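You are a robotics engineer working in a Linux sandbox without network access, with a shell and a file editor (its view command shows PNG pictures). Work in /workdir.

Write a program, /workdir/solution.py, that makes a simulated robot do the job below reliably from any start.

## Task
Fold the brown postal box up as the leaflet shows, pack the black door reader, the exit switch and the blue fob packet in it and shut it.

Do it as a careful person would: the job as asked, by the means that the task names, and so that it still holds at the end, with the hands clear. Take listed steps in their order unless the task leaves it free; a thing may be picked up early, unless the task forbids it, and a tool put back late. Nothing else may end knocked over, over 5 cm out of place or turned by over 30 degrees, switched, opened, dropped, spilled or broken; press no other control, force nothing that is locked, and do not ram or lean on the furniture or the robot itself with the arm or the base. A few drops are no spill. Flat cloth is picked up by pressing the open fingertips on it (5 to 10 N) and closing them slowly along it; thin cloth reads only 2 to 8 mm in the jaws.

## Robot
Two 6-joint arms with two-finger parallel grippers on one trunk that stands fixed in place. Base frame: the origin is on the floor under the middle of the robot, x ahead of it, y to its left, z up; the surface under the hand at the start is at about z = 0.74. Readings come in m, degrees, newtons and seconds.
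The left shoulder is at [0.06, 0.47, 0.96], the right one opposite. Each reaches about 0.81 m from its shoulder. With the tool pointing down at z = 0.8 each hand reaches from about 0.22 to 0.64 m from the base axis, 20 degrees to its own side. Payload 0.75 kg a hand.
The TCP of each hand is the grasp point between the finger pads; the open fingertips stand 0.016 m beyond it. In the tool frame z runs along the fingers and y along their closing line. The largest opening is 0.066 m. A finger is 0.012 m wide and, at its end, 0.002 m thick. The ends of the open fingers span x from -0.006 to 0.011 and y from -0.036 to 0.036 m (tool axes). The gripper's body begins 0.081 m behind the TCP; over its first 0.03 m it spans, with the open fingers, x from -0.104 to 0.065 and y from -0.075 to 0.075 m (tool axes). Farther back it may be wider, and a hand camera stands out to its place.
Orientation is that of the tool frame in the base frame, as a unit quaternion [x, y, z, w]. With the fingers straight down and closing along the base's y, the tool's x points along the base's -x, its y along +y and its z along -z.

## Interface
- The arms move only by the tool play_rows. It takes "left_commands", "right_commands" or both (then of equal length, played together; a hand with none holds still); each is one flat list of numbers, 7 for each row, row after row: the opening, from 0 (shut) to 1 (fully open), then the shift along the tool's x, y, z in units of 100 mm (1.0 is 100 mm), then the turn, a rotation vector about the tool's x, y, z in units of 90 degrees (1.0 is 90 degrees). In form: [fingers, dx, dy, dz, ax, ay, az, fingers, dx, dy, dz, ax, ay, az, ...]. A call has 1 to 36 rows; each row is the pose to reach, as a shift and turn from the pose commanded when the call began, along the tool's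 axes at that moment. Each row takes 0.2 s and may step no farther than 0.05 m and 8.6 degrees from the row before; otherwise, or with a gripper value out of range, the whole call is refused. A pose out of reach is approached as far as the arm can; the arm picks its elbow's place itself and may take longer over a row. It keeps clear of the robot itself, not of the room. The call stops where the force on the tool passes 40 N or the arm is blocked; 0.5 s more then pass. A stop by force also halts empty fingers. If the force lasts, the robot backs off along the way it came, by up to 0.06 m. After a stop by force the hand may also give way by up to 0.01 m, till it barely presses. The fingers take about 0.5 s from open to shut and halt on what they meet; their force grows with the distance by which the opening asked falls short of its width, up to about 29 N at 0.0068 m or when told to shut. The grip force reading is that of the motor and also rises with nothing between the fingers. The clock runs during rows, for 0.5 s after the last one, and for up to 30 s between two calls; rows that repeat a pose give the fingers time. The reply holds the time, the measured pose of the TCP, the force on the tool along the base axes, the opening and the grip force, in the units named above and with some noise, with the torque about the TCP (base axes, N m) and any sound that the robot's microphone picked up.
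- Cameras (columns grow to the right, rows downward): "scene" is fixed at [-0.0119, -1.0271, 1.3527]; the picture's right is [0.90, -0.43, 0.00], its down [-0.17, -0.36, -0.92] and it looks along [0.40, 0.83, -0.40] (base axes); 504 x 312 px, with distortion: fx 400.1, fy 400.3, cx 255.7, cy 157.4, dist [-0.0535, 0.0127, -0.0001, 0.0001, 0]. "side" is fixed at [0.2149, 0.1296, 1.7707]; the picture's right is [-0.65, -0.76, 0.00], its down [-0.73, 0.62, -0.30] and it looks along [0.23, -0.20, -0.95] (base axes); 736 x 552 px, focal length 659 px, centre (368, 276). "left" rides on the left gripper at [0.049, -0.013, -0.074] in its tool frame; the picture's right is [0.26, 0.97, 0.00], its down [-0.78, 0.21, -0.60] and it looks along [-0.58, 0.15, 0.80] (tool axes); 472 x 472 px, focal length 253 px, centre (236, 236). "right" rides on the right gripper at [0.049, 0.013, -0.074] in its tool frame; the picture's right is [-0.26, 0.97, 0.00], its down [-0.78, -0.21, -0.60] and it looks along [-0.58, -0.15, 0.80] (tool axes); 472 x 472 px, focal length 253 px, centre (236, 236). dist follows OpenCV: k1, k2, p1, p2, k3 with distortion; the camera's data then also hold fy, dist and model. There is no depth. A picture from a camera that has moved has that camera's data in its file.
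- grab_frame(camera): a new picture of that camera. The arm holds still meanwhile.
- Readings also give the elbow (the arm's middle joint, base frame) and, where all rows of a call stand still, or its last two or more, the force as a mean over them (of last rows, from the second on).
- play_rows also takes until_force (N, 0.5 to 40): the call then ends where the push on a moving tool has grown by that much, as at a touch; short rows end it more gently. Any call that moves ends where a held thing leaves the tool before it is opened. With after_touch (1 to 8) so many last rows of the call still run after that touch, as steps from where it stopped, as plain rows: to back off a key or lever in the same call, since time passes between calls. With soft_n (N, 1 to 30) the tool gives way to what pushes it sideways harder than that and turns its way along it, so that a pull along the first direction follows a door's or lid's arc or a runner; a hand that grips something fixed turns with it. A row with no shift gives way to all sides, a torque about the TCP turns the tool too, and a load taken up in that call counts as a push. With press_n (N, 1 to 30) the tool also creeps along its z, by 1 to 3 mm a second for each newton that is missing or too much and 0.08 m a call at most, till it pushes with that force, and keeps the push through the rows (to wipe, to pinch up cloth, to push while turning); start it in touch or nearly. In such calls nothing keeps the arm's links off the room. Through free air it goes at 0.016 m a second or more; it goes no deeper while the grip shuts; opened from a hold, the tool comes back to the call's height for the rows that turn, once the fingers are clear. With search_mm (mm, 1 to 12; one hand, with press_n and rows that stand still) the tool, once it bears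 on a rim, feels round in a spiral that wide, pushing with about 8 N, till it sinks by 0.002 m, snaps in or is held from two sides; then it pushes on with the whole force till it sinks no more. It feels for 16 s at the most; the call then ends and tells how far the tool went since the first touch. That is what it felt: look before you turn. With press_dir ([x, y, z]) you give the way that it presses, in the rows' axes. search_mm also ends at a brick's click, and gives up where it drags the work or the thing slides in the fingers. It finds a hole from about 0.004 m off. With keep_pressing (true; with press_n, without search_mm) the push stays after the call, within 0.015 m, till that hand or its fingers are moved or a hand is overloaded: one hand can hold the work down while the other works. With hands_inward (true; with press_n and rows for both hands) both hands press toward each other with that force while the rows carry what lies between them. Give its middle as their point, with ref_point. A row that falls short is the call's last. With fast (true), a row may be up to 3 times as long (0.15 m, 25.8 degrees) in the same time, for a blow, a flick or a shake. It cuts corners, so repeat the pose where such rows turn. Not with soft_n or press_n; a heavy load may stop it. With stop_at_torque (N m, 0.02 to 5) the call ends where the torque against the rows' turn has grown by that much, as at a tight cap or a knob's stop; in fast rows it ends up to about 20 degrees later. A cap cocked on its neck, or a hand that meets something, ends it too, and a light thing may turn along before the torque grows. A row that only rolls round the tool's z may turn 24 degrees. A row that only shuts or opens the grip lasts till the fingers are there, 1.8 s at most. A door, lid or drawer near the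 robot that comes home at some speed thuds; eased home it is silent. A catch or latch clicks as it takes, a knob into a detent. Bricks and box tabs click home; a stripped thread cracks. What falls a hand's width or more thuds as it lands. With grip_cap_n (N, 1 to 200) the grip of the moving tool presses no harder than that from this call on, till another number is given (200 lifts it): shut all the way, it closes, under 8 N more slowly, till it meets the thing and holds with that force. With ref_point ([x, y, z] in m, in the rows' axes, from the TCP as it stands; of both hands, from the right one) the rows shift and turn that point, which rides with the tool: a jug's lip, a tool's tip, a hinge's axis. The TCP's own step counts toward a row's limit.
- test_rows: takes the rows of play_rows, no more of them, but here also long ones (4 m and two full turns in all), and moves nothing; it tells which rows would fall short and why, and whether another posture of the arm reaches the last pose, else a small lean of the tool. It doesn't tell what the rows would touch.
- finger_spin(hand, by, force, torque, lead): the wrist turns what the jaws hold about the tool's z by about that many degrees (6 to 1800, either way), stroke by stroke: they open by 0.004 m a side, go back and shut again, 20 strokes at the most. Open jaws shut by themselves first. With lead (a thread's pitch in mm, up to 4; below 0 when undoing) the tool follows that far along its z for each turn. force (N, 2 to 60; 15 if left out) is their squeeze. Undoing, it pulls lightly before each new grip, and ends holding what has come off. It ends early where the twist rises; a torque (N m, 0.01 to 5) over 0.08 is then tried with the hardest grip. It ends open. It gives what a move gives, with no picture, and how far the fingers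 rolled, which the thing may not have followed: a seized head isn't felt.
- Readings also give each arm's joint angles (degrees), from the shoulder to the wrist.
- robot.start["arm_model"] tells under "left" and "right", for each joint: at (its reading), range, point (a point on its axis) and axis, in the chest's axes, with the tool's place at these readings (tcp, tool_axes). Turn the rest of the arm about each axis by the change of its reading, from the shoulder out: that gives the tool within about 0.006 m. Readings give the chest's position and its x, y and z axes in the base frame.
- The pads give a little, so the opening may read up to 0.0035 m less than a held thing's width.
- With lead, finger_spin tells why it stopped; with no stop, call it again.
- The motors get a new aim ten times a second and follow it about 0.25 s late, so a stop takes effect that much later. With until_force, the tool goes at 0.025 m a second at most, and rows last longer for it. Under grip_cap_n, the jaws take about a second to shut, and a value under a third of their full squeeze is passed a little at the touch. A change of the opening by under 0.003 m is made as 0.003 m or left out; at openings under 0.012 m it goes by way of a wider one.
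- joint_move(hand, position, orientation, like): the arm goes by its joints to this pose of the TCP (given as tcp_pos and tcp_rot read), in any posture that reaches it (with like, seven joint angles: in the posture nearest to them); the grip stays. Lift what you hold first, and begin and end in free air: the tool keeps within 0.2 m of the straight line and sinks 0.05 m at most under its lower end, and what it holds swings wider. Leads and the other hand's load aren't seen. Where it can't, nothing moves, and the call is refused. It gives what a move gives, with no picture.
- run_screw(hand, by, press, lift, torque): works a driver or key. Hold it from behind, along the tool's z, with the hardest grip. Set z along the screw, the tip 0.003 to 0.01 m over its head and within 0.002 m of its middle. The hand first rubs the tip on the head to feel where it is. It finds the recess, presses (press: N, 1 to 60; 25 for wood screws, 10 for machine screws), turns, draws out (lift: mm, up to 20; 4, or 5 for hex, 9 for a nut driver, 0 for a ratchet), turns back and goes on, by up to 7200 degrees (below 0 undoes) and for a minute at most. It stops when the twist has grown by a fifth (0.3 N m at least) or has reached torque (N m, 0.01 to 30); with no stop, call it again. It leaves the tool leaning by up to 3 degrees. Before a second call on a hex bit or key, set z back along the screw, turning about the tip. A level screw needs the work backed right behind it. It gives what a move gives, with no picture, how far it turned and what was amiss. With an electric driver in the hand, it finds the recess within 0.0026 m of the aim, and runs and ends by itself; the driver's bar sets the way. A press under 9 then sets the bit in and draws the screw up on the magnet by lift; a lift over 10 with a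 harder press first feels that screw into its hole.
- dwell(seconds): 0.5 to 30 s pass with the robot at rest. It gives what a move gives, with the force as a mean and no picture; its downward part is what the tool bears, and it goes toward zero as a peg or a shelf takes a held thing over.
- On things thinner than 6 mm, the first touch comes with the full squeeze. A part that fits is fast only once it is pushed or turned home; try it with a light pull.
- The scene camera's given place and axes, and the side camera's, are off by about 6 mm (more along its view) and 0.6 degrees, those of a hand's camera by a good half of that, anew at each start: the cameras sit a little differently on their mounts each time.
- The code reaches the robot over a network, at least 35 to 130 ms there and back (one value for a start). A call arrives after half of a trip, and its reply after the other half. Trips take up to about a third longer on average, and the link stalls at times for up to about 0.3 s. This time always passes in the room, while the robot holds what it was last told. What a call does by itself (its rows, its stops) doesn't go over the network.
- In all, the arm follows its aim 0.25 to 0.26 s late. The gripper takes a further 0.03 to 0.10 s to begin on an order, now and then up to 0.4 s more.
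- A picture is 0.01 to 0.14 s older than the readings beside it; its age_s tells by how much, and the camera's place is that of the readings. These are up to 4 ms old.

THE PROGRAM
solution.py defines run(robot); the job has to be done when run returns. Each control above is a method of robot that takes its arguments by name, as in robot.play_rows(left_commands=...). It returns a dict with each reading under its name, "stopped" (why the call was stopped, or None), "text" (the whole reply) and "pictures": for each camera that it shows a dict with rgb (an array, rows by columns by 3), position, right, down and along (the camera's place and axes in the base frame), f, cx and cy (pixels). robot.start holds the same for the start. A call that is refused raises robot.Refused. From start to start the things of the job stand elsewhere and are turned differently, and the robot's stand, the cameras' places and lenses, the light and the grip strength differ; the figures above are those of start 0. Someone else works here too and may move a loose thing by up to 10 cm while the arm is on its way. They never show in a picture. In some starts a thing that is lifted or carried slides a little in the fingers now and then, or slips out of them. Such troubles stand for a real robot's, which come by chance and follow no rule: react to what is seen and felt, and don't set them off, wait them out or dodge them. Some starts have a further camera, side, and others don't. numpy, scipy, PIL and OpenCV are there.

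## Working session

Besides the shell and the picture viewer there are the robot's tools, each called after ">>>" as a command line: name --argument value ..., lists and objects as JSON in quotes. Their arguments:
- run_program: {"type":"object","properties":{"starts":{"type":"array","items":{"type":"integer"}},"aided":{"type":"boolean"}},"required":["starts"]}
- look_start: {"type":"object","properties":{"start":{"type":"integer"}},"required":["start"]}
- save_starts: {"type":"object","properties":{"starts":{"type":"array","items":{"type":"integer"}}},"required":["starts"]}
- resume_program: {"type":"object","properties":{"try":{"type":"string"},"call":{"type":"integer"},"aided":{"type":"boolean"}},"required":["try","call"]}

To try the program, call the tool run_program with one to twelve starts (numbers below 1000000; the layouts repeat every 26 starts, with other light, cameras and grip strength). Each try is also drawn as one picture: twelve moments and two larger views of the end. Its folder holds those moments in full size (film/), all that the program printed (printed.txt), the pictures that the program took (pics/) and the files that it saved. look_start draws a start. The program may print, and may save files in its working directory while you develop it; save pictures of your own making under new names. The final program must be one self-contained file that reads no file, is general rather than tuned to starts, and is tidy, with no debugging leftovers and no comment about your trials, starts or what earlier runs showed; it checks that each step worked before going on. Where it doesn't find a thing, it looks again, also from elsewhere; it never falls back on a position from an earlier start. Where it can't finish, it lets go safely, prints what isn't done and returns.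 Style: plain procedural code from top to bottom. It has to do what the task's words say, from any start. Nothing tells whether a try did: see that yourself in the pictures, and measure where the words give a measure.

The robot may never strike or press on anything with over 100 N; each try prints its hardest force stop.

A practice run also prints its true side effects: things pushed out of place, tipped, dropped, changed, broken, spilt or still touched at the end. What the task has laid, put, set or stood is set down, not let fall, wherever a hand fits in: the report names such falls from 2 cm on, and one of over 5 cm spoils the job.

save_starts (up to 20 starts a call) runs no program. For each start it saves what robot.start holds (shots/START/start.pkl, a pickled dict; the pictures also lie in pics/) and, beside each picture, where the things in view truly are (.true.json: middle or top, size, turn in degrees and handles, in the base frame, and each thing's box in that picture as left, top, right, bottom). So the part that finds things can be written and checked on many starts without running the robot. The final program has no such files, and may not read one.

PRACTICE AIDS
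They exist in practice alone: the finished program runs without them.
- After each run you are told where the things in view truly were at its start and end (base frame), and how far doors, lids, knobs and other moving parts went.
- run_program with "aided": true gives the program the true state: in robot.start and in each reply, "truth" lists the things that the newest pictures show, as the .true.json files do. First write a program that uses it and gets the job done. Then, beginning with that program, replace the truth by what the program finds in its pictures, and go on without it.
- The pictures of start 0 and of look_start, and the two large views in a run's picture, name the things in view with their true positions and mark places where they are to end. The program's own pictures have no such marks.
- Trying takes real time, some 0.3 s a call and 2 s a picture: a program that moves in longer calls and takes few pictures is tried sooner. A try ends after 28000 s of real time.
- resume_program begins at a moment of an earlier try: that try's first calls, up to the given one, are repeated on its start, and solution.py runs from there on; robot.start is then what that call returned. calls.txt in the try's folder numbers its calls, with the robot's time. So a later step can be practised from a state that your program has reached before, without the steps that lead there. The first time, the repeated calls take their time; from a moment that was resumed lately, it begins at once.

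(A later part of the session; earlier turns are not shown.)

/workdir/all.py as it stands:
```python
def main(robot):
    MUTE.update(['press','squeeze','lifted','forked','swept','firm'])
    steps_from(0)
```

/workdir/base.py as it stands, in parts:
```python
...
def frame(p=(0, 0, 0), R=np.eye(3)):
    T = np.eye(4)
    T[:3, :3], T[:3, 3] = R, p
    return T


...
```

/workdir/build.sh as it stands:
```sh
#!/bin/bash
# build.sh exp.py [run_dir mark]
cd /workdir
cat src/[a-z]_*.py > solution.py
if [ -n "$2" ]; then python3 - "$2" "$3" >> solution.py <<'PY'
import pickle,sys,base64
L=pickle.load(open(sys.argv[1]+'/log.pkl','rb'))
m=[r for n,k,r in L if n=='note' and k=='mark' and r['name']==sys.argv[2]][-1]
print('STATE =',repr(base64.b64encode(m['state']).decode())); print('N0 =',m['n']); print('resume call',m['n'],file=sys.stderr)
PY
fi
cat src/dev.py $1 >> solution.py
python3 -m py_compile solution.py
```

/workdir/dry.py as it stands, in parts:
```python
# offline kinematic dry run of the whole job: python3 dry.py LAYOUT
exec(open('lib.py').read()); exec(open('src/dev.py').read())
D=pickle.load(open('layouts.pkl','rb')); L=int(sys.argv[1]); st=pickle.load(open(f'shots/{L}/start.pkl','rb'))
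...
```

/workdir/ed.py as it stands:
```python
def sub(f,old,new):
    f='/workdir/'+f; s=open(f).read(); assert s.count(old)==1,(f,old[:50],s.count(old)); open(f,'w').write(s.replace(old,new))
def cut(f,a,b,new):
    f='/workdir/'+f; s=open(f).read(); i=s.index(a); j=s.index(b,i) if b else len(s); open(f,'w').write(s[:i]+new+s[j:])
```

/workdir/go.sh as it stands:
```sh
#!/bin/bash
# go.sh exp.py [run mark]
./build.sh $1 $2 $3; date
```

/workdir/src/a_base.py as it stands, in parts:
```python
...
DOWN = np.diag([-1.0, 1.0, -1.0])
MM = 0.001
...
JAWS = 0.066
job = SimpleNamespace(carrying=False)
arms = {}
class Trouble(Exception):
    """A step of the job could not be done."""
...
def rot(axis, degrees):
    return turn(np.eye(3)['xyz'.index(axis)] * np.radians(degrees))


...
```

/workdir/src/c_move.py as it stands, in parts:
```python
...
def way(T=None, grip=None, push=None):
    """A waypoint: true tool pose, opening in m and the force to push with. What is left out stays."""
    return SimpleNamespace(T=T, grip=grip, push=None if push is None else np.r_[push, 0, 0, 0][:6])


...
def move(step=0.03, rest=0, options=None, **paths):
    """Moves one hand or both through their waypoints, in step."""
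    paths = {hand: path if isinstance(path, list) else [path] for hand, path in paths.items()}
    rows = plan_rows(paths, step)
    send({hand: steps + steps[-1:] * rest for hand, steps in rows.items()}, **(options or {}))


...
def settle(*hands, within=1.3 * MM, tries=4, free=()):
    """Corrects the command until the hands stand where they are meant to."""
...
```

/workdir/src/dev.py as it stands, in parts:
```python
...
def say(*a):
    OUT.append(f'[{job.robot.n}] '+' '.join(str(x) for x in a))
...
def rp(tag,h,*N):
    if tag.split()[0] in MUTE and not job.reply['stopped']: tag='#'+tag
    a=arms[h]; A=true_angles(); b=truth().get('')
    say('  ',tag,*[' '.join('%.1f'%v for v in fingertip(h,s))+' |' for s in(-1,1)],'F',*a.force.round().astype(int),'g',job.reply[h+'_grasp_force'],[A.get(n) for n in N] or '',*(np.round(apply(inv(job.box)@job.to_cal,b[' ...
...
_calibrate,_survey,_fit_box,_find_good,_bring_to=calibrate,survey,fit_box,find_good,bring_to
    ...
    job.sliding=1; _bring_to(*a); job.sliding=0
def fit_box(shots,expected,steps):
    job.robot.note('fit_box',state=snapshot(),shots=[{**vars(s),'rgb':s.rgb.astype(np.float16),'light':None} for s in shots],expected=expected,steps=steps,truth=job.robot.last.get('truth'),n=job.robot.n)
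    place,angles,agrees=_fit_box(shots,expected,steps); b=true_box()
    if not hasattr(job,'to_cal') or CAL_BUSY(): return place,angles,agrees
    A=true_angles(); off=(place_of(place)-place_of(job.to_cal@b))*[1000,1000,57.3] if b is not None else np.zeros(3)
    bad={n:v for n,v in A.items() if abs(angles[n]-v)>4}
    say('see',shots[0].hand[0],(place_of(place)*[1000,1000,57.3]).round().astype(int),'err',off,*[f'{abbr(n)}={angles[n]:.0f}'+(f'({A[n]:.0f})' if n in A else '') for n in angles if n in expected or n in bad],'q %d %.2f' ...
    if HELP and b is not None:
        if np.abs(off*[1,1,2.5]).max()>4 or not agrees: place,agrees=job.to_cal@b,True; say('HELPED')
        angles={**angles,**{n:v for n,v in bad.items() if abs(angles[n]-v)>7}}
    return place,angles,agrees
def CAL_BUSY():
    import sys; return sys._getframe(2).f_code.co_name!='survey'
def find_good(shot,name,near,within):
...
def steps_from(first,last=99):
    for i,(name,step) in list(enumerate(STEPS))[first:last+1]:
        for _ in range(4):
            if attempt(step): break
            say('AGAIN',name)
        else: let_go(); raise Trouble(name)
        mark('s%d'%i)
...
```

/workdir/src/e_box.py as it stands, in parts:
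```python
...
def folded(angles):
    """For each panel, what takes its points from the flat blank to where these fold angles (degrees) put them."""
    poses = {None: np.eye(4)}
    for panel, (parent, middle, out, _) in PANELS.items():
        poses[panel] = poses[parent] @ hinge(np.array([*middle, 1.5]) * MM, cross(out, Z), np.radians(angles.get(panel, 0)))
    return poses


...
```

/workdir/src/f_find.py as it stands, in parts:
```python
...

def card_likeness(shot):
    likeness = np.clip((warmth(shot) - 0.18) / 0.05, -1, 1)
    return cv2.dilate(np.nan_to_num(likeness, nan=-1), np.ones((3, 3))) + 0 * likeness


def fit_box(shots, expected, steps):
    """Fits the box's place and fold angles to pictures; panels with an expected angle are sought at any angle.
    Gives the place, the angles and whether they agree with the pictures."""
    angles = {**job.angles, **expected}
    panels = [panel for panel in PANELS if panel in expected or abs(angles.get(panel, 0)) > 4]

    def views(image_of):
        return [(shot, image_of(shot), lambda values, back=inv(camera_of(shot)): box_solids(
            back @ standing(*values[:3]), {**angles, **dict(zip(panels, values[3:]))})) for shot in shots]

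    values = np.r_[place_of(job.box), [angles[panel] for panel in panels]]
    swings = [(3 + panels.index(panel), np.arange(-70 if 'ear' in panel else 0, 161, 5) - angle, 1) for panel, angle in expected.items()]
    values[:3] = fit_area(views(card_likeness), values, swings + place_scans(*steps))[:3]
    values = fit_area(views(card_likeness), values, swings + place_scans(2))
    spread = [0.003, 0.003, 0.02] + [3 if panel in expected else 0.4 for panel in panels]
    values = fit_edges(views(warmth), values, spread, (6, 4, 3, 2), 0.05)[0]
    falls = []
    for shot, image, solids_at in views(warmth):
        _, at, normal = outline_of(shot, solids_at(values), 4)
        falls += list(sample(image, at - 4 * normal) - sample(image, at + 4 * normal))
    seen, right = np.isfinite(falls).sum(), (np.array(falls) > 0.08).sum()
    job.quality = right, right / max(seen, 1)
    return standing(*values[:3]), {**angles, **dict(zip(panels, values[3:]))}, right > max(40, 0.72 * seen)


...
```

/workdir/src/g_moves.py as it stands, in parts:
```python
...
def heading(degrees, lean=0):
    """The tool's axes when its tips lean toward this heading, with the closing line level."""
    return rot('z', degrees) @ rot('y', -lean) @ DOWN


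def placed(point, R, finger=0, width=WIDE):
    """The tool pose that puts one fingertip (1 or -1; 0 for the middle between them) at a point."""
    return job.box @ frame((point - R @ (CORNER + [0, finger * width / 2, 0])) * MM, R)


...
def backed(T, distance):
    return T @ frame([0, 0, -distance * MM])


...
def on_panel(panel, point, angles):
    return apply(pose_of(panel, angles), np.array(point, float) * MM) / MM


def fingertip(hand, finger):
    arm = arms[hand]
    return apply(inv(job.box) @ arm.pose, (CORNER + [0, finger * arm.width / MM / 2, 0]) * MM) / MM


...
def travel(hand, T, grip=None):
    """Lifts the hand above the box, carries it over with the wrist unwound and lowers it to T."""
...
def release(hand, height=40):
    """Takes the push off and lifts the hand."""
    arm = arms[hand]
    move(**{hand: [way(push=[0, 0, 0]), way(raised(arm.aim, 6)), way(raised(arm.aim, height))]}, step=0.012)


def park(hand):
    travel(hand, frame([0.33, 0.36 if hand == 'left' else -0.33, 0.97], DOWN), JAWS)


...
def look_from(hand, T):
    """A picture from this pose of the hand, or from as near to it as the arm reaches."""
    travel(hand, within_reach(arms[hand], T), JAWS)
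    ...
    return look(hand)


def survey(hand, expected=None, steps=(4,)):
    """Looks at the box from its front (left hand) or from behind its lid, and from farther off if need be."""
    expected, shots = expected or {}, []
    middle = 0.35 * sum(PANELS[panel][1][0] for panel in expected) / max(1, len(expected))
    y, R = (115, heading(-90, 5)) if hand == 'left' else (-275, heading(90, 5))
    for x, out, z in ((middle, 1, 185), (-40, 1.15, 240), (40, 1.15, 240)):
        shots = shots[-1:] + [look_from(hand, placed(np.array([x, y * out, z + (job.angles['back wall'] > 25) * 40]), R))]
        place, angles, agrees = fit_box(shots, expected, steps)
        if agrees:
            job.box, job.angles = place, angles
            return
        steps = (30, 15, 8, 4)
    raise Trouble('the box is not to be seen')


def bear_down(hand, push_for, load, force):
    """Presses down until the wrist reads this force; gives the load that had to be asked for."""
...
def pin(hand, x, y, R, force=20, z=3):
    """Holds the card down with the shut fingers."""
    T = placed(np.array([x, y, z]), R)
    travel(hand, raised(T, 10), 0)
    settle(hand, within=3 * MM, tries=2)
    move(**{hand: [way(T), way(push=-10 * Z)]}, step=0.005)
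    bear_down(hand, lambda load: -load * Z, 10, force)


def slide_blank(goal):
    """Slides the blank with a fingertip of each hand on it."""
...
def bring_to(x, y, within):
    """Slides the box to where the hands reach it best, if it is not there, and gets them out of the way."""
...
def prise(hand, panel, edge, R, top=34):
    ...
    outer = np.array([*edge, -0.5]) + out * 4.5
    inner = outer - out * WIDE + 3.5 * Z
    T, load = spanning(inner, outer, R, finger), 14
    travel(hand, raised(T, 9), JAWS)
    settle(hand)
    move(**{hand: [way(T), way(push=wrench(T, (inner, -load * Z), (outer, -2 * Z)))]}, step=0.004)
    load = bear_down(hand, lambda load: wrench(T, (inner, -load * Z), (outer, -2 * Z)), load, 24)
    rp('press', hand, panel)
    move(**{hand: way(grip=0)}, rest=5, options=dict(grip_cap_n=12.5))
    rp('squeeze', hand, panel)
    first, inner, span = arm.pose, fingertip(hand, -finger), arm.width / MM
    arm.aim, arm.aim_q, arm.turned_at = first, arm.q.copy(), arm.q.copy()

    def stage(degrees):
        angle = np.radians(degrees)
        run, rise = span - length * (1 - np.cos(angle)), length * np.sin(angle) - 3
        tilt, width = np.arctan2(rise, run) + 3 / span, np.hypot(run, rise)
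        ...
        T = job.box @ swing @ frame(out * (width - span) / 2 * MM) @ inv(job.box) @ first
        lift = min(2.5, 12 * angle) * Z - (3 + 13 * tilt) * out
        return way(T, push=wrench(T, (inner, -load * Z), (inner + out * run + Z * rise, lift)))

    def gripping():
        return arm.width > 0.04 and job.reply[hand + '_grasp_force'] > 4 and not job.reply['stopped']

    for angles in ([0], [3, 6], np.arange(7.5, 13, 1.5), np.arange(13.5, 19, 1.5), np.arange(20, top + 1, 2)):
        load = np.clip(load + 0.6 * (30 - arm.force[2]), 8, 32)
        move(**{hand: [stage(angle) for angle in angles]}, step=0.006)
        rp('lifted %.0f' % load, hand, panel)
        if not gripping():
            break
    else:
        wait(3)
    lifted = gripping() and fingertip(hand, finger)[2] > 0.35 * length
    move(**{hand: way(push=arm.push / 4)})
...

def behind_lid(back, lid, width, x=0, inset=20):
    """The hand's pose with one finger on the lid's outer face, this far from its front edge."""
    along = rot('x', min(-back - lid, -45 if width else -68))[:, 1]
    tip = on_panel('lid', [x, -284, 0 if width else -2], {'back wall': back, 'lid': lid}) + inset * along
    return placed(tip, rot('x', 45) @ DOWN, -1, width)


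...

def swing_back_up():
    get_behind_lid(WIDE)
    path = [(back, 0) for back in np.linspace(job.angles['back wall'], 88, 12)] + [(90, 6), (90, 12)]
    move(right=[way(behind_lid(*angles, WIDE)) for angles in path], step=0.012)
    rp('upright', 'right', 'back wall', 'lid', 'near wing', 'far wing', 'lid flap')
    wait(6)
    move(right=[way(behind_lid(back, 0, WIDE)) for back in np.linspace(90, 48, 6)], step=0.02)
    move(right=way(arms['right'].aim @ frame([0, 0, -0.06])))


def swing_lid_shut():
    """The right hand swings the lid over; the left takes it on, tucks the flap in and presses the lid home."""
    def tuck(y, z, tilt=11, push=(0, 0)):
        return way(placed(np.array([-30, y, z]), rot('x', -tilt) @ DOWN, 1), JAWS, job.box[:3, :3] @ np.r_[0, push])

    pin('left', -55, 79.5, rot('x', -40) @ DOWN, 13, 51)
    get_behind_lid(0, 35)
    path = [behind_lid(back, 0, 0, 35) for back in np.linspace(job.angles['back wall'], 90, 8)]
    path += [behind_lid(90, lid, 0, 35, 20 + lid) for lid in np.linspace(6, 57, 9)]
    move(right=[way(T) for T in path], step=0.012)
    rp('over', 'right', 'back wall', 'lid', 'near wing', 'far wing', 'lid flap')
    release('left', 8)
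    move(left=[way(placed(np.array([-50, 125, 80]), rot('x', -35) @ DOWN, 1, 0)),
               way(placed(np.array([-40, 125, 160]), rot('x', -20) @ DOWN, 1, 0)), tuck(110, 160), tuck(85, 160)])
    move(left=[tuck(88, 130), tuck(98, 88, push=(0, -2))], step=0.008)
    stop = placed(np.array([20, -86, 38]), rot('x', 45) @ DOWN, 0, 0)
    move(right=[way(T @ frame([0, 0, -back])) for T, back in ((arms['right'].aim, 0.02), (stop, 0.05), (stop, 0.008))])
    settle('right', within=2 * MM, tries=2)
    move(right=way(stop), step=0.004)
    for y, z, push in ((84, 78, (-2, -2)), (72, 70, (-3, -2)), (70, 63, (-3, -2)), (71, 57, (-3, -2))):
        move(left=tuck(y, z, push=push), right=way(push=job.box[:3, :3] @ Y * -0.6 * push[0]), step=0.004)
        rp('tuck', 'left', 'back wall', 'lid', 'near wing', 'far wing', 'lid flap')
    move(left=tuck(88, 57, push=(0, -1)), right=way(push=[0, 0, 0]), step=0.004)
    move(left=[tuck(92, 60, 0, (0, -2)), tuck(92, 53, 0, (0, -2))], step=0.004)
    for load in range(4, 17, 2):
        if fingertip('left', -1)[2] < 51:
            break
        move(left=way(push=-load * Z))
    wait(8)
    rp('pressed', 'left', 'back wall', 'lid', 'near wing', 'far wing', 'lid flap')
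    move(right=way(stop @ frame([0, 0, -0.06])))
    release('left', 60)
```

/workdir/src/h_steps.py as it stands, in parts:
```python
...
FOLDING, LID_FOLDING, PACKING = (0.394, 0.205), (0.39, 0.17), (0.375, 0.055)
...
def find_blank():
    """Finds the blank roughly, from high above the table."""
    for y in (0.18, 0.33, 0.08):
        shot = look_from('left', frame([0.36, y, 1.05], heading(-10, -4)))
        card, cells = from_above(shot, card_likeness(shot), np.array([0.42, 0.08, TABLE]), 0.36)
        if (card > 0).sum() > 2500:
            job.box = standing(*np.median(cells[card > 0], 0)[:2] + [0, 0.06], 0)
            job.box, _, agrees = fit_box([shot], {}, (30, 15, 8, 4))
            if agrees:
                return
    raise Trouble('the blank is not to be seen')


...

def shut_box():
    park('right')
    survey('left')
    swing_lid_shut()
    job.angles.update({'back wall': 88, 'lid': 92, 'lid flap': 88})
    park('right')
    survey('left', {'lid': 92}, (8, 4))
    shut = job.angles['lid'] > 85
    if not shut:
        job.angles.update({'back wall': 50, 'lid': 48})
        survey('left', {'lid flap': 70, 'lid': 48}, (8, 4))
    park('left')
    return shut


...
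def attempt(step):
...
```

```bash
cd /workdir; cat > /tmp/e.py <<'E'
from ed import *
g='src/g_moves.py'; h='src/h_steps.py'
sub(g,"grip_cap_n=12.5","grip_cap_n=15.5")
sub(g,"load = np.clip(load + 0.6 * (30 - arm.force[2]), 8, 32)","load = np.clip(load + 0.5 * (30 - arm.force[2]), 10, 27)")
sub(g,"""    move(**{hand: [way(T), way(push=-10 * Z)]}, step=0.005)
    bear_down(hand, lambda load: -load * Z, 10, force)
""","""    move(**{hand: [way(T), way(push=-10 * Z)]}, step=0.005)
    bear_down(hand, lambda load: -load * Z, 10, force)
    if fingertip(hand, 1)[2] < z - 9:
        raise Trouble(f'the {hand} hand has slipped off the box')
""")
cut(g,"def behind_lid(","def swing_back_up",'''def behind_lid(back, lid, width, x=0):
    """The hand's pose with one finger on the lid's outer face, nearer to its crease the farther it is folded."""
    along = rot('x', min(-back - lid, -45 if width else -68))[:, 1]
    tip = on_panel('lid', [x, -284, 0 if width else -2], {'back wall': back, 'lid': lid}) + (20 + lid * (not width)) * along
    return placed(tip, rot('x', 45) @ DOWN, -1, width)


def get_behind_lid(width, x=0):
    T = frame(job.box[:3, :3] @ [0, -0.01, -0.006]) @ behind_lid(job.angles['back wall'], job.angles['lid'], width, x)
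    travel('right', T @ frame([0, 0, -0.035]), width * MM)
    move(right=way(T), step=0.012)


''')
cut(g,"def swing_lid_shut","    move(left=tuck(88, 57",'''def swing_lid_shut():
    """The right hand swings the lid over; the left takes it on, tucks the flap in and presses the lid home."""
    def tuck(y, z, tilt=11, push=(0, 0)):
        return way(placed(np.array([-30, y, z]), rot('x', -tilt) @ DOWN, 1), JAWS, job.box[:3, :3] @ np.r_[0, push])

    pin('left', -55, 76, rot('x', -40) @ DOWN, 13, 51)
    rp('pinned', 'left')
    get_behind_lid(0, 35)
    path = [behind_lid(back, job.angles['lid'], 0, 35) for back in np.linspace(job.angles['back wall'], 90, 8)]
    path += [behind_lid(90, lid, 0, 35) for lid in np.linspace(job.angles['lid'], 57, 10)[1:]]
    move(right=[way(T) for T in path], step=0.012)
    rp('over', 'right', 'back wall', 'lid', 'near wing', 'far wing', 'lid flap')
    release('left', 8)
    move(left=[way(placed(np.array([-50, 125, 80]), rot('x', -35) @ DOWN, 1, 0)),
               way(placed(np.array([-40, 125, 160]), rot('x', -20) @ DOWN, 1, 0)), tuck(110, 160), tuck(85, 160)])
    move(left=[tuck(88, 130), tuck(98, 88, push=(0, -2))], step=0.008)
    stop = placed(np.array([20, -86, 38]), rot('x', 45) @ DOWN, 0, 0)
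    move(right=[way(T @ frame([0, 0, -back])) for T, back in ((arms['right'].aim, 0.02), (stop, 0.05), (stop, 0.008))])
    settle('right', within=2 * MM, tries=2)
    move(right=[way(stop), way(push=job.box[:3, :3] @ Y * 1.5)], step=0.004)
    for inward in (68, 65, 62):
        move(left=[tuck(84, 80, push=(-2, -2)), tuck(inward, 74, push=(-3, -2))], step=0.004)
        settle('left', within=2.5 * MM, tries=2)
        for y, z in ((inward - 1, 66), (inward + 1, 60), (70, 56)):
            rp('tuck', 'left', 'back wall', 'lid', 'near wing', 'far wing', 'lid flap')
            if arms['left'].force[2] < 10:
                move(left=tuck(y, z, push=(-3, -2)), step=0.004)
        rp('tucked', 'left', 'back wall', 'lid', 'near wing', 'far wing', 'lid flap')
        if arms['left'].force[2] < 10 and fingertip('left', -1)[2] < 73:
            break
    else:
        raise Trouble('the flap does not go in')
''')
cut(h,"def shut_box","STEPS = ",'''def see_lid():
    """Looks whether the lid lies shut or has sprung up, and gives its angle."""
    shots = [look_from('left', placed(np.array([0, 115, 225]), heading(-90, 5)))]
    place, angles, agrees = fit_box(shots, {}, (8, 4))
    return 0


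def shut_box():
    park('right')
    survey('left', {'back wall': job.angles['back wall'], 'lid': job.angles['lid']} if job.angles['lid'] > 10 else {})
    bring_to(*PACKING, 22)
    ajar = {**job.angles, 'back wall': 50, 'lid': 46}
    try:
        swing_lid_shut()
    finally:
        place, job.angles = job.box, ajar
    job.angles = {**ajar, 'back wall': 88, 'lid': 92, 'lid flap': 88}
    park('right')
    survey('left', {'lid': 92}, (8, 4))
    shut = job.angles['lid'] > 82
    if not shut:
        job.box, job.angles = place, ajar
    park('left')
    return shut


''')
E
python3 /tmp/e.py; grep -E 'see' runs/071_start158/out.txt | tail -12 | cut -c1-170;  grep -E 'see' runs/071_start163/out.txt | tail -12 | cut -c1-170
```

```text
[563] see l [379  71   0] err [ 0.   0.8 -0.2] l=47(46) lf=59(72) q 328 1.00  
[568] see l [379  71   0] err [ 0.1  0.5 -0.1] lf=59(72) q 320 1.00  
[596] see l [386  83   7] err [-4.  22.3 -3.5] l=3(42) lf=88(75) fw=100(95) q 167 0.66 DISAGREES 
[599] see l [386  83   7] err [-1.3 22.8  3.2] l=1(42) lf=88(75) fw=100(95) q 403 0.77  
[602] see l [386  83   7] err [ 0.1  0.2 -0. ] l=44(42) lf=61(75) fw=100(95) q 271 1.00  
[607] see l [386  83   7] err [ 0.2  0.3 -0.1] lf=61(75) fw=100(95) q 252 1.00  
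[633] see l [388 110  13] err [-6.6 21.9 -3.6] l=3(43) lf=88(75) fw=100(93) nw=94(89) q 180 0.77  
[636] see l [388 111  13] err [ 0.2  0.5 -0.1] l=47(43) lf=54(75) fw=100(93) nw=94(89) q 236 0.99  
[641] see l [388 110  13] err [ 0.2  0.2 -0.1] l=47(43) lf=54(75) fw=100(93) nw=94(89) q 236 0.99  
[667] see l [382 133  13] err [-10.3  13.4  -8.5] l=12(42) lf=88(75) fw=100(91) nw=94(90) q 143 0.59 DISAGREES 
[670] see l [384 141  18] err [-5.3 22.   3.1] l=1(42) lf=88(75) fw=100(91) nw=94(90) q 403 0.84  
[673] see l [384 141  18] err [0.2 0.3 0.1] l=47(42) lf=53(75) fw=100(91) nw=94(90) q 241 0.98  
[620] see l [399  74  -2] err [ -2.4 -44.  -35. ] q 33 0.16 DISAGREES 
[623] see l [402 119  33] err [-21.   34.6  -0.1] lf=88(76) q 303 0.71 DISAGREES 
[626] see l [403 119  33] err [-13.4  22.3  -2.4] l=92(8) lf=88(76) q 309 0.68 DISAGREES 
[626] PRINT the box is not to be seen
[636] see l [400  74  -2] err [-23.6 -10.1 -35.3] lf=88(76) q 36 0.18 DISAGREES 
[639] see l [403 119  33] err [-20.7  34.6  -0.1] lf=88(76) q 303 0.71 DISAGREES 
[642] see l [403 119  33] err [-13.2  22.5  -2.4] l=92(8) lf=88(76) q 308 0.68 DISAGREES 
[642] PRINT the box is not to be seen
[652] see l [400  74  -2] err [ -1.9 -43.5 -35. ] q 35 0.17 DISAGREES 
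[655] see l [403 119  33] err [-20.9  34.6  -0.1] lf=88(76) q 304 0.71 DISAGREES 
[658] see l [403 119  33] err [-13.4  22.4  -2.4] l=92(8) lf=88(76) q 305 0.68 DISAGREES 
[658] PRINT the box is not to be seen
```

```bash
cd /workdir; cat > /tmp/e.py <<'E'
from ed import *
g='src/g_moves.py'; h='src/h_steps.py'; f='src/f_find.py'; d='src/dev.py'
sub(f,'''def fit_box(shots, expected, steps):
    """Fits the box's place and fold angles to pictures; panels with an expected angle are sought at any angle.
    Gives the place, the angles and whether they agree with the pictures."""
    angles = {**job.angles, **expected}
''','''def fit_box(shots, expected, steps, guess=()):
    """Fits the box's place and fold angles to pictures; panels with an expected angle are sought at any angle.
    Gives the place, the angles and the share of the outline that agrees with the pictures."""
    angles = {**job.angles, **dict(guess), **expected}
''')
sub(f,"right > max(40, 0.72 * seen)","right / max(seen, 56)")
sub(f,"def card_likeness","AGREED = 0.72\n\n\ndef card_likeness")
sub(g,'''def survey(hand, expected=None, steps=(4,)):
    """Looks at the box from its front (left hand) or from behind its lid, and from farther off if need be."""''',
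'''def survey(hand, expected=None, steps=(4,), guesses=({},)):
    """Looks at the box from its front (left hand) or from behind its lid, and from farther off if need be.
    Of several guesses at its angles, the one that fits best is taken."""''')
sub(g,'''        place, angles, agrees = fit_box(shots, expected, steps)
        if agrees:
''','''        place, angles, share = max((fit_box(shots, expected, steps, guess) for guess in guesses), key=lambda fit: fit[2])
        if share > AGREED:
''')
sub(h,'''            job.box, _, agrees = fit_box([shot], {}, (30, 15, 8, 4))
            if agrees:''','''            job.box, _, share = fit_box([shot], {}, (30, 15, 8, 4))
            if share > AGREED:''')
sub(d,"def fit_box(shots,expected,steps):","def fit_box(shots,expected,steps,guess=()):")
sub(d,"expected=expected,steps=steps,","expected=expected,steps=steps,guess=guess,")
sub(d,"_fit_box(shots,expected,steps); b","_fit_box(shots,expected,steps,guess); b")
sub(d,"'' if agrees else 'DISAGREES'","'' if agrees>AGREED else 'no' if guess or job.angles['back wall']>25 and expected.get('lid') else 'DISAGREES'")
sub(d,"!='survey'","not in('survey','<genexpr>')")
sub(d,"co_namenot","co_name not")
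sub(g,'''def swing_lid_shut():
    """The right hand swings the lid over; the left takes it on, tucks the flap in and presses the lid home."""
    def tuck(y, z, tilt=11, push=(0, 0)):
        return way(placed(np.array([-30, y, z]), rot('x', -tilt) @ DOWN, 1), JAWS, job.box[:3, :3] @ np.r_[0, push])

''','''def tuck(y, z, tilt=11, push=(0, 0)):
    """A waypoint of the open left hand with one finger over the lid and the other at this place by its flap."""
    return way(placed(np.array([-30, y, z]), rot('x', -tilt) @ DOWN, 1), JAWS, job.box[:3, :3] @ np.r_[0, push])


def swing_lid_over():
    """The right hand swings the lid over and backs the box up; the left takes the lid on and tucks its flap in."""
''')
sub(g,'''    move(left=[tuck(92, 60, 0, (0, -2)), tuck(92, 53, 0, (0, -2))], step=0.004)
''','''

def press_lid_home():
    move(left=[tuck(92, 60, 0, (0, -2)), tuck(92, 53, 0, (0, -2))], step=0.004)
''')
sub(g,"    move(right=way(stop @ frame([0, 0, -0.06])))\n","    move(right=way(backed(arms['right'].aim, 60)))\n")
cut(h,"def see_lid","STEPS = ",'''def lid_is_down(expected):
    """Looks whether the lid stands as before, has sprung up halfway or lies on the box."""
    park('right')
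    survey('left', expected, (8, 4), [{}, {'back wall': 50, 'lid': 45, 'lid flap': 73}, {'back wall': 88, 'lid': 92, 'lid flap': 88}])
    return job.angles['back wall'] > 70 and job.angles['lid'] > 82


def shut_box():
    if lid_is_down({}):
        travel('left', tuck(92, 85, 0).T, JAWS)
    else:
        bring_to(*PACKING, 22)
        swing_lid_over()
    press_lid_home()
    shut = lid_is_down({'lid': 90})
    park('left')
    return shut


''')
E
python3 /tmp/e.py; cat > x3.py <<'E'
def main(robot):
    steps_from(10)
E
./go.sh x3.py runs/071_start158 s9
```

```text
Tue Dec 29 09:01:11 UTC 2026resume call 524
```

>>> resume_program --try "071_start158" --call 524 --aided true

```text
start 158: the program ran to its end; ended at 1158 s after 34 calls; force stops 1, the hardest at 44 N; side effects: none; picture: runs/073_start158/film.png
truly, at the start (base frame, m): brown postal box middle [0.4, 0.2, 0.741], turned -180.0 degrees; black door reader middle [0.482, -0.244, 0.757], turned -73.0 degrees; brown postal box inside top [0.4, 0.198, 0.743], turned -180.0 degrees; exit switch middle [0.401, -0.269, 0.757], turned -73.0 degrees; blue fob packet middle [0.322, -0.293, 0.756], turned -73.0 degrees; brown postal box lid flap middle [0.4, -0.103, 0.741], turned to 0.0 degrees (shut 90.0, open 0.0); brown postal box right lid wing middle [0.295, -0.01, 0.741], turned to 0.0 degrees (shut 90.0, open 0.0); order board middle [0.396, -0.27, 0.744], turned -73.0 degrees; brown postal box lid middle [0.4, -0.007, 0.741], turned to 0.0 degrees (shut 90.0, open 0.0); brown postal box right back ear middle [0.285, 0.094, 0.741], turned to 0.0 degrees (shut 90.0, open 0.0); brown postal box right side middle [0.284, 0.2, 0.741], turned to 0.0 degrees (shut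 90.0, open 0.0); brown postal box back wall middle [0.4, 0.094, 0.741], turned to -0.0 degrees (shut 90.0, open 0.0); brown postal box left lid wing middle [0.505, -0.01, 0.741], turned to 0.0 degrees (shut 90.0, open 0.0); brown postal box right front ear middle [0.284, 0.307, 0.741], turned to -0.0 degrees (shut 90.0, open 0.0); brown postal box front wall middle [0.4, 0.305, 0.741], turned to -0.0 degrees (shut 90.0, open 0.0); brown postal box left back ear middle [0.515, 0.094, 0.741], turned to 0.0 degrees (shut 90.0, open 0.0)
truly, at the end (base frame, m): brown postal box middle [0.374, 0.07, 0.741], turned 180.0 degrees; black door reader middle [0.374, 0.024, 0.752], turned -180.0 degrees; brown postal box inside top [0.374, 0.068, 0.743], turned 180.0 degrees; exit switch middle [0.408, 0.094, 0.752], turned -90.0 degrees; blue fob packet middle [0.347, 0.086, 0.751], turned -91.0 degrees; order board middle [0.396, -0.27, 0.744], turned -73.0 degrees; brown postal box wall top middle [0.375, 0.148, 0.79], turned to 87.9 degrees (shut 90.0, open 0.0); brown postal box right front ear middle [0.313, 0.149, 0.765], turned to 89.6 degrees (shut 90.0, open 0.0); brown postal box front wall middle [0.375, 0.152, 0.766], turned to 89.4 degrees (shut 90.0, open 0.0); brown postal box inner wall middle [0.375, 0.145, 0.766], turned to 91.3 degrees (shut 90.0, open 0.0); brown postal box lid flap middle [0.375, 0.14, 0.77], turned to 86.9 degrees (shut 90.0, open 0.0); brown postal box left front ear middle [0.437, 0.148, 0.765], turned to 89.6 degrees (shut 90.0, open 0.0); brown postal box lid middle [0.374, 0.063, 0.789], turned to 92.7 degrees (shut 90.0, open 0.0); brown postal box right lid wing middle [0.288, 0.066, 0.771], turned to 90.9 degrees (shut 90.0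, open 0.0); brown postal box right side middle [0.283, 0.07, 0.766], turned to 90.3 degrees (shut 90.0, open 0.0); brown postal box back wall middle [0.374, -0.013, 0.766], turned to 87.4 degrees (shut 90.0, open 0.0)
truly, parts that move: brown postal box lid flap turns from 90 (shut) to 0 (open) degrees: 0 at the start, 0 to 123.3 on the way, 86.9 at the end; brown postal box right lid wing turns from 90 (shut) to 0 (open) degrees: 0 at the start, 0 to 156.3 on the way, 90.9 at the end; brown postal box lid turns from 90 (shut) to 0 (open) degrees: 0 at the start, -1.1 to 92.7 on the way, 92.7 at the end; brown postal box right back ear turns from 90 (shut) to 0 (open) degrees: 0 at the start, -68.5 to 153 on the way, 90 at the end; brown postal box right side turns from 90 (shut) to 0 (open) degrees: 0 at the start, 0 to 157.7 on the way, 90.3 at the end; brown postal box back wall turns from 90 (shut) to 0 (open) degrees: -0 at the start, -0.7 to 90.5 on the way, 87.4 at the end; brown postal box left lid wing turns from 90 (shut) to 0 (open) degrees: 0 at the start, 0 to 167.2 on the way, 97 at the end; brown postal box right front ear turns from 90 (shut) to 0 (open) degrees: -0 at the start, -68.5 to 155.6 on the way, 89.6 at the end
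```

```bash
cd /workdir; cut -c1-170 runs/073_start158/out.txt; cat > x3.py <<'E'
_tuck=tuck
def main(robot):
    global tuck
    def bad(y,z,tilt=11,push=(0,0)):
        if y<72 and z<70: raise Trouble('sabotage')
        return _tuck(y,z,tilt,push)
    tuck=bad
    say('first',attempt(shut_box))
    tuck=_tuck
    steps_from(10)
    say('third',attempt(shut_box))
E
./go.sh x3.py runs/071_start158 s9
```

```text
[528] see l [376  66   0] err [ 0.1  0.1 -0.3] q 292 0.99  
[528] see l [376  66   0] err [ 0.3  0.  -0.1] l=45(-1) q 141 0.51 no 
[528] see l [376  66   0] err [ 0.3  0.  -0.1] l=92(-1) lf=88(72) q 126 0.59 no 
[532]    pinned -51.9 76.5 51.2 | -51.9 76.5 51.2 | F -3 4 13 g 23.3  0 -1 1  
[536]    over 39.9 -18.0 96.9 | 39.9 -18.0 96.9 | F 0 0 3 g 23.3 [None, 53.6, 90.9, 97.0, 71.8] 0 -1 1  
[544]    tuck -29.8 2.8 86.5 | -29.9 67.5 73.8 | F 1 -2 0 g 0.5 [90.5, 67.3, 90.9, None, 102.6] 0 -1 1  
[545]    tuck -28.6 2.3 82.0 | -28.8 66.9 68.8 | F 0 2 4 g 0.3 [90.5, 69.4, 90.9, None, 105.0] 0 -1 1  
[546]    tuck -28.4 3.4 75.7 | -28.3 68.1 62.7 | F 0 2 3 g 0.7 [90.5, 73.3, 90.9, None, 104.6] 1 -1 1  
[547]    tucked -28.6 4.5 71.2 | -28.3 69.2 58.3 | F -1 2 3 g 0.8 [90.5, 76.2, 90.9, None, 103.4] 1 -1 1  
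[551]    pressed -29.5 30.4 47.9 | -29.8 96.2 48.4 | F 0 1 1 g 0.3 [89.4, 92.6, 90.9, None, 87.5] 0 3 1  
[557] see l [376  69  -1] err [ -1.  -18.5  -3.2] l=135(93) lf=74(87) q 136 0.62 no 
[557] see l [376  69  -1] err [ -1.  -18.5  -3.1] l=121(93) lf=73(87) q 151 0.65 no 
[557] see l [376  69   0] err [ -1.  -18.5  -3.1] l=90(93) q 212 1.00  
[558] MARK s10 t=1158
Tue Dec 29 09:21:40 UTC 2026resume call 524
```

>>> resume_program --try "071_start158" --call 524 --aided true

```text
start 158: the program ran to its end; ended at 1267 s after 84 calls; force stops 0; side effects: none; picture: runs/074_start158/film.png
truly, at the start (base frame, m): brown postal box middle [0.4, 0.2, 0.741], turned -180.0 degrees; black door reader middle [0.482, -0.244, 0.757], turned -73.0 degrees; brown postal box inside top [0.4, 0.198, 0.743], turned -180.0 degrees; exit switch middle [0.401, -0.269, 0.757], turned -73.0 degrees; blue fob packet middle [0.322, -0.293, 0.756], turned -73.0 degrees; brown postal box lid flap middle [0.4, -0.103, 0.741], turned to 0.0 degrees (shut 90.0, open 0.0); brown postal box right lid wing middle [0.295, -0.01, 0.741], turned to 0.0 degrees (shut 90.0, open 0.0); order board middle [0.396, -0.27, 0.744], turned -73.0 degrees; brown postal box lid middle [0.4, -0.007, 0.741], turned to 0.0 degrees (shut 90.0, open 0.0); brown postal box right back ear middle [0.285, 0.094, 0.741], turned to 0.0 degrees (shut 90.0, open 0.0); brown postal box right side middle [0.284, 0.2, 0.741], turned to 0.0 degrees (shut 90.0, open 0.0); brown postal box back wall middle [0.4, 0.094, 0.741], turned to -0.0 degrees (shut 90.0, open 0.0); brown postal box left lid wing middle [0.505, -0.01, 0.741], turned to 0.0 degrees (shut 90.0, open 0.0); brown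 postal box right front ear middle [0.284, 0.307, 0.741], turned to -0.0 degrees (shut 90.0, open 0.0); brown postal box front wall middle [0.4, 0.305, 0.741], turned to -0.0 degrees (shut 90.0, open 0.0); brown postal box left back ear middle [0.515, 0.094, 0.741], turned to 0.0 degrees (shut 90.0, open 0.0)
truly, at the end (base frame, m): brown postal box middle [0.379, 0.06, 0.741], turned 180.0 degrees; black door reader middle [0.378, 0.014, 0.752], turned -180.0 degrees; brown postal box inside top [0.379, 0.059, 0.743], turned 180.0 degrees; exit switch middle [0.412, 0.083, 0.752], turned -90.0 degrees; blue fob packet middle [0.351, 0.076, 0.751], turned -91.0 degrees; order board middle [0.396, -0.27, 0.744], turned -73.0 degrees; brown postal box wall top middle [0.379, 0.139, 0.79], turned to 87.4 degrees (shut 90.0, open 0.0); brown postal box front wall middle [0.379, 0.142, 0.766], turned to 89.4 degrees (shut 90.0, open 0.0); brown postal box inner wall middle [0.379, 0.135, 0.766], turned to 91.8 degrees (shut 90.0, open 0.0); brown postal box lid flap middle [0.379, 0.13, 0.764], turned to 85.2 degrees (shut 90.0, open 0.0); brown postal box lid middle [0.379, 0.053, 0.787], turned to 94.6 degrees (shut 90.0, open 0.0); brown postal box right side middle [0.287, 0.06, 0.766], turned to 90.3 degrees (shut 90.0, open 0.0); brown postal box right lid wing middle [0.292, 0.056, 0.768], turned to 90.9 degrees (shut 90.0, open 0.0); brown postal box back wall middle [0.379, -0.022, 0.766], turned to 87.5 degrees (shut 90.0, open 0.0); brown postal box left back ear middle [0.443, -0.018, 0.765], turned to 89.4 degrees (shut 90.0, open 0.0); brown postal box left lid wing middle [0.464, 0.056, 0.768], turned to 96.9 degrees (shut 90.0, open 0.0)
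truly, parts that move: brown postal box lid flap turns from 90 (shut) to 0 (open) degrees: 0 at the start, 0 to 107.4 on the way, 85.2 at the end; brown postal box right lid wing turns from 90 (shut) to 0 (open) degrees: 0 at the start, 0 to 90.9 on the way, 90.9 at the end; brown postal box lid turns from 90 (shut) to 0 (open) degrees: 0 at the start, -1.1 to 94.6 on the way, 94.6 at the end; brown postal box right back ear turns from 90 (shut) to 0 (open) degrees: 0 at the start, 0 to 90 on the way, 89.5 at the end; brown postal box right side turns from 90 (shut) to 0 (open) degrees: 0 at the start, 0 to 90.3 on the way, 90.3 at the end; brown postal box back wall turns from 90 (shut) to 0 (open) degrees: -0 at the start, -0 to 90.5 on the way, 87.5 at the end; brown postal box left lid wing turns from 90 (shut) to 0 (open) degrees: 0 at the start, 0 to 97 on the way, 96.9 at the end; brown postal box right front ear turns from 90 (shut) to 0 (open) degrees: -0 at the start, -0 to -0 on the way, -0 at the end
```

```bash
cd /workdir; cut -c1-170 runs/074_start158/out.txt
```

```text
[528] see l [376  66   0] err [ 0.2 -0.1 -0.3] q 295 0.99  
[528] see l [376  66   0] err [ 0.4 -0.1 -0.1] l=45(-1) q 146 0.52 no 
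[528] see l [376  66   0] err [ 0.4 -0.1 -0.1] l=92(-1) lf=88(72) q 127 0.59 no 
[532]    pinned -53.7 73.4 50.0 | -53.7 73.4 50.0 | F -2 1 16 g 23.4  0 0 1  
[536]    over 39.2 -20.7 94.6 | 39.2 -20.7 94.6 | F 0 -1 3 g 23.7 [90.5, 53.4, 90.9, 97.0, 71.8] 0 0 1  
[544]    tuck -30.5 2.3 86.4 | -30.6 67.0 73.6 | F 2 -1 1 g 0.1 [89.9, 67.6, 90.9, 97.0, 104.0] 0 0 1  
[544] PRINT sabotage
[550] first False
[554] see l [375  94   1] err [ 0.2 -5.3 -0.3] l=0(38) q 150 0.50 DISAGREES 
[554] see l [375  94   1] err [ 0.2 -5.3 -0.3] l=45(38) q 178 0.75  
[554] see l [375  94   1] err [ 0.3 -5.3 -0.2] l=92(38) lf=88(72) q 128 0.59 no 
[563] see l [380  56   0] err [ 0.   0.8 -0. ] l=44(38) q 244 0.91  
[568]    pinned -55.8 72.4 50.2 | -55.8 72.4 50.2 | F -3 2 13 g 26.1  0 0 1  
[571]    over 38.7 -18.2 98.0 | 38.7 -18.2 98.0 | F -1 -2 2 g 25.8 [83.1, 62.4, 90.9, 96.9, 72.3] 0 0 1  
[579]    tuck -31.9 0.8 86.4 | -31.9 65.5 73.5 | F 1 -2 0 g 0.2 [90.0, 66.9, 90.9, 96.9, 106.0] 0 0 1  
[580]    tuck -30.9 2.1 79.7 | -30.6 66.9 66.9 | F 0 3 2 g 0.2 [90.0, 71.2, 90.9, 96.9, 105.6] 1 0 1  
[581]    tuck -30.3 2.1 75.1 | -30.4 66.8 62.0 | F -1 2 2 g 1.1 [90.0, 74.1, 90.9, 96.9, 106.5] 1 0 1  
[582]    tucked -30.2 3.4 71.4 | -30.4 68.0 58.2 | F 0 1 2 g 0.6 [90.0, 76.4, 90.9, 96.9, 105.7] 1 0 1  
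[586]    pressed -29.1 31.4 47.5 | -29.4 97.4 48.2 | F 0 0 2 g 0.1 [89.1, 92.9, 90.9, 96.9, 87.2] 1 3 1  
[592] see l [381  60   0] err [-0.   0.5 -0.2] bw=48(87) l=125(93) lf=73(86) q 134 0.66 no 
[592] see l [381  60   0] err [-0.   0.5 -0.1] bw=50(87) l=121(93) lf=73(86) q 148 0.65 no 
[592] see l [381  60   0] err [-0.   0.5 -0. ] l=90(93) q 212 1.00  
[593] MARK s10 t=1229
[597] see l [381  60   0] err [ 0.1  0.3 -0. ] q 211 1.00  
[597] see l [381  60   0] err [ 0.1  0.3 -0.1] bw=50(87) l=45(93) lf=73(86) q 123 0.46 no 
[597] see l [381  60   0] err [ 0.1  0.3 -0. ] q 211 1.00  
[601]    pressed -28.1 30.6 47.3 | -28.2 96.4 48.1 | F 1 1 1 g 0.0 [87.5, 94.5, 90.9, 96.9, 85.2] 0 -1 1  
[607] see l [381  60   0] err [ 0.1  0.5 -0. ] l=90(95) q 210 1.00  
[607] see l [381  60   0] err [ 0.   0.5 -0.1] bw=50(88) l=121(95) lf=73(85) q 145 0.67 no 
[607] see l [381  60   0] err [0.  0.5 0. ] l=90(95) q 212 1.00  
[608] third True
```

```bash
cd /workdir; cat > /tmp/e.py <<'E'
from ed import *
g='src/g_moves.py'; h='src/h_steps.py'
sub(g,"""    rp('over', 'right', 'back wall', 'lid', 'near wing', 'far wing', 'lid flap')
""","""    rp('over', 'right', 'back wall', 'lid', 'near wing', 'far wing', 'lid flap')
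    job.angles.update({'back wall': 50, 'lid': 42})
""")
sub(g,"pin('left', -55, 76,","pin('left', -55, 77,")
cut(h,"def lid_is_down","STEPS = ",'''def lid_is_down():
    """Looks at the box; once the lid has been swung over, it has either sprung up halfway or lies on the box."""
    park('right')
    if job.angles['lid'] < 20:
        survey('left')
    else:
        survey('left', {'lid': 70}, (8, 4), [{'back wall': 49, 'lid flap': 73}, {'back wall': 88, 'lid flap': 88}])
    return job.angles['back wall'] > 70 and job.angles['lid'] > 82


def shut_box():
    if lid_is_down():
        travel('left', tuck(92, 85, 0).T, JAWS)
    else:
        bring_to(*PACKING, 22)
        swing_lid_over()
    press_lid_home()
    shut = lid_is_down()
    park('left')
    return shut


''')
E
python3 /tmp/e.py; ./go.sh all.py
```

```text
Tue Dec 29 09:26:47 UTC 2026
```

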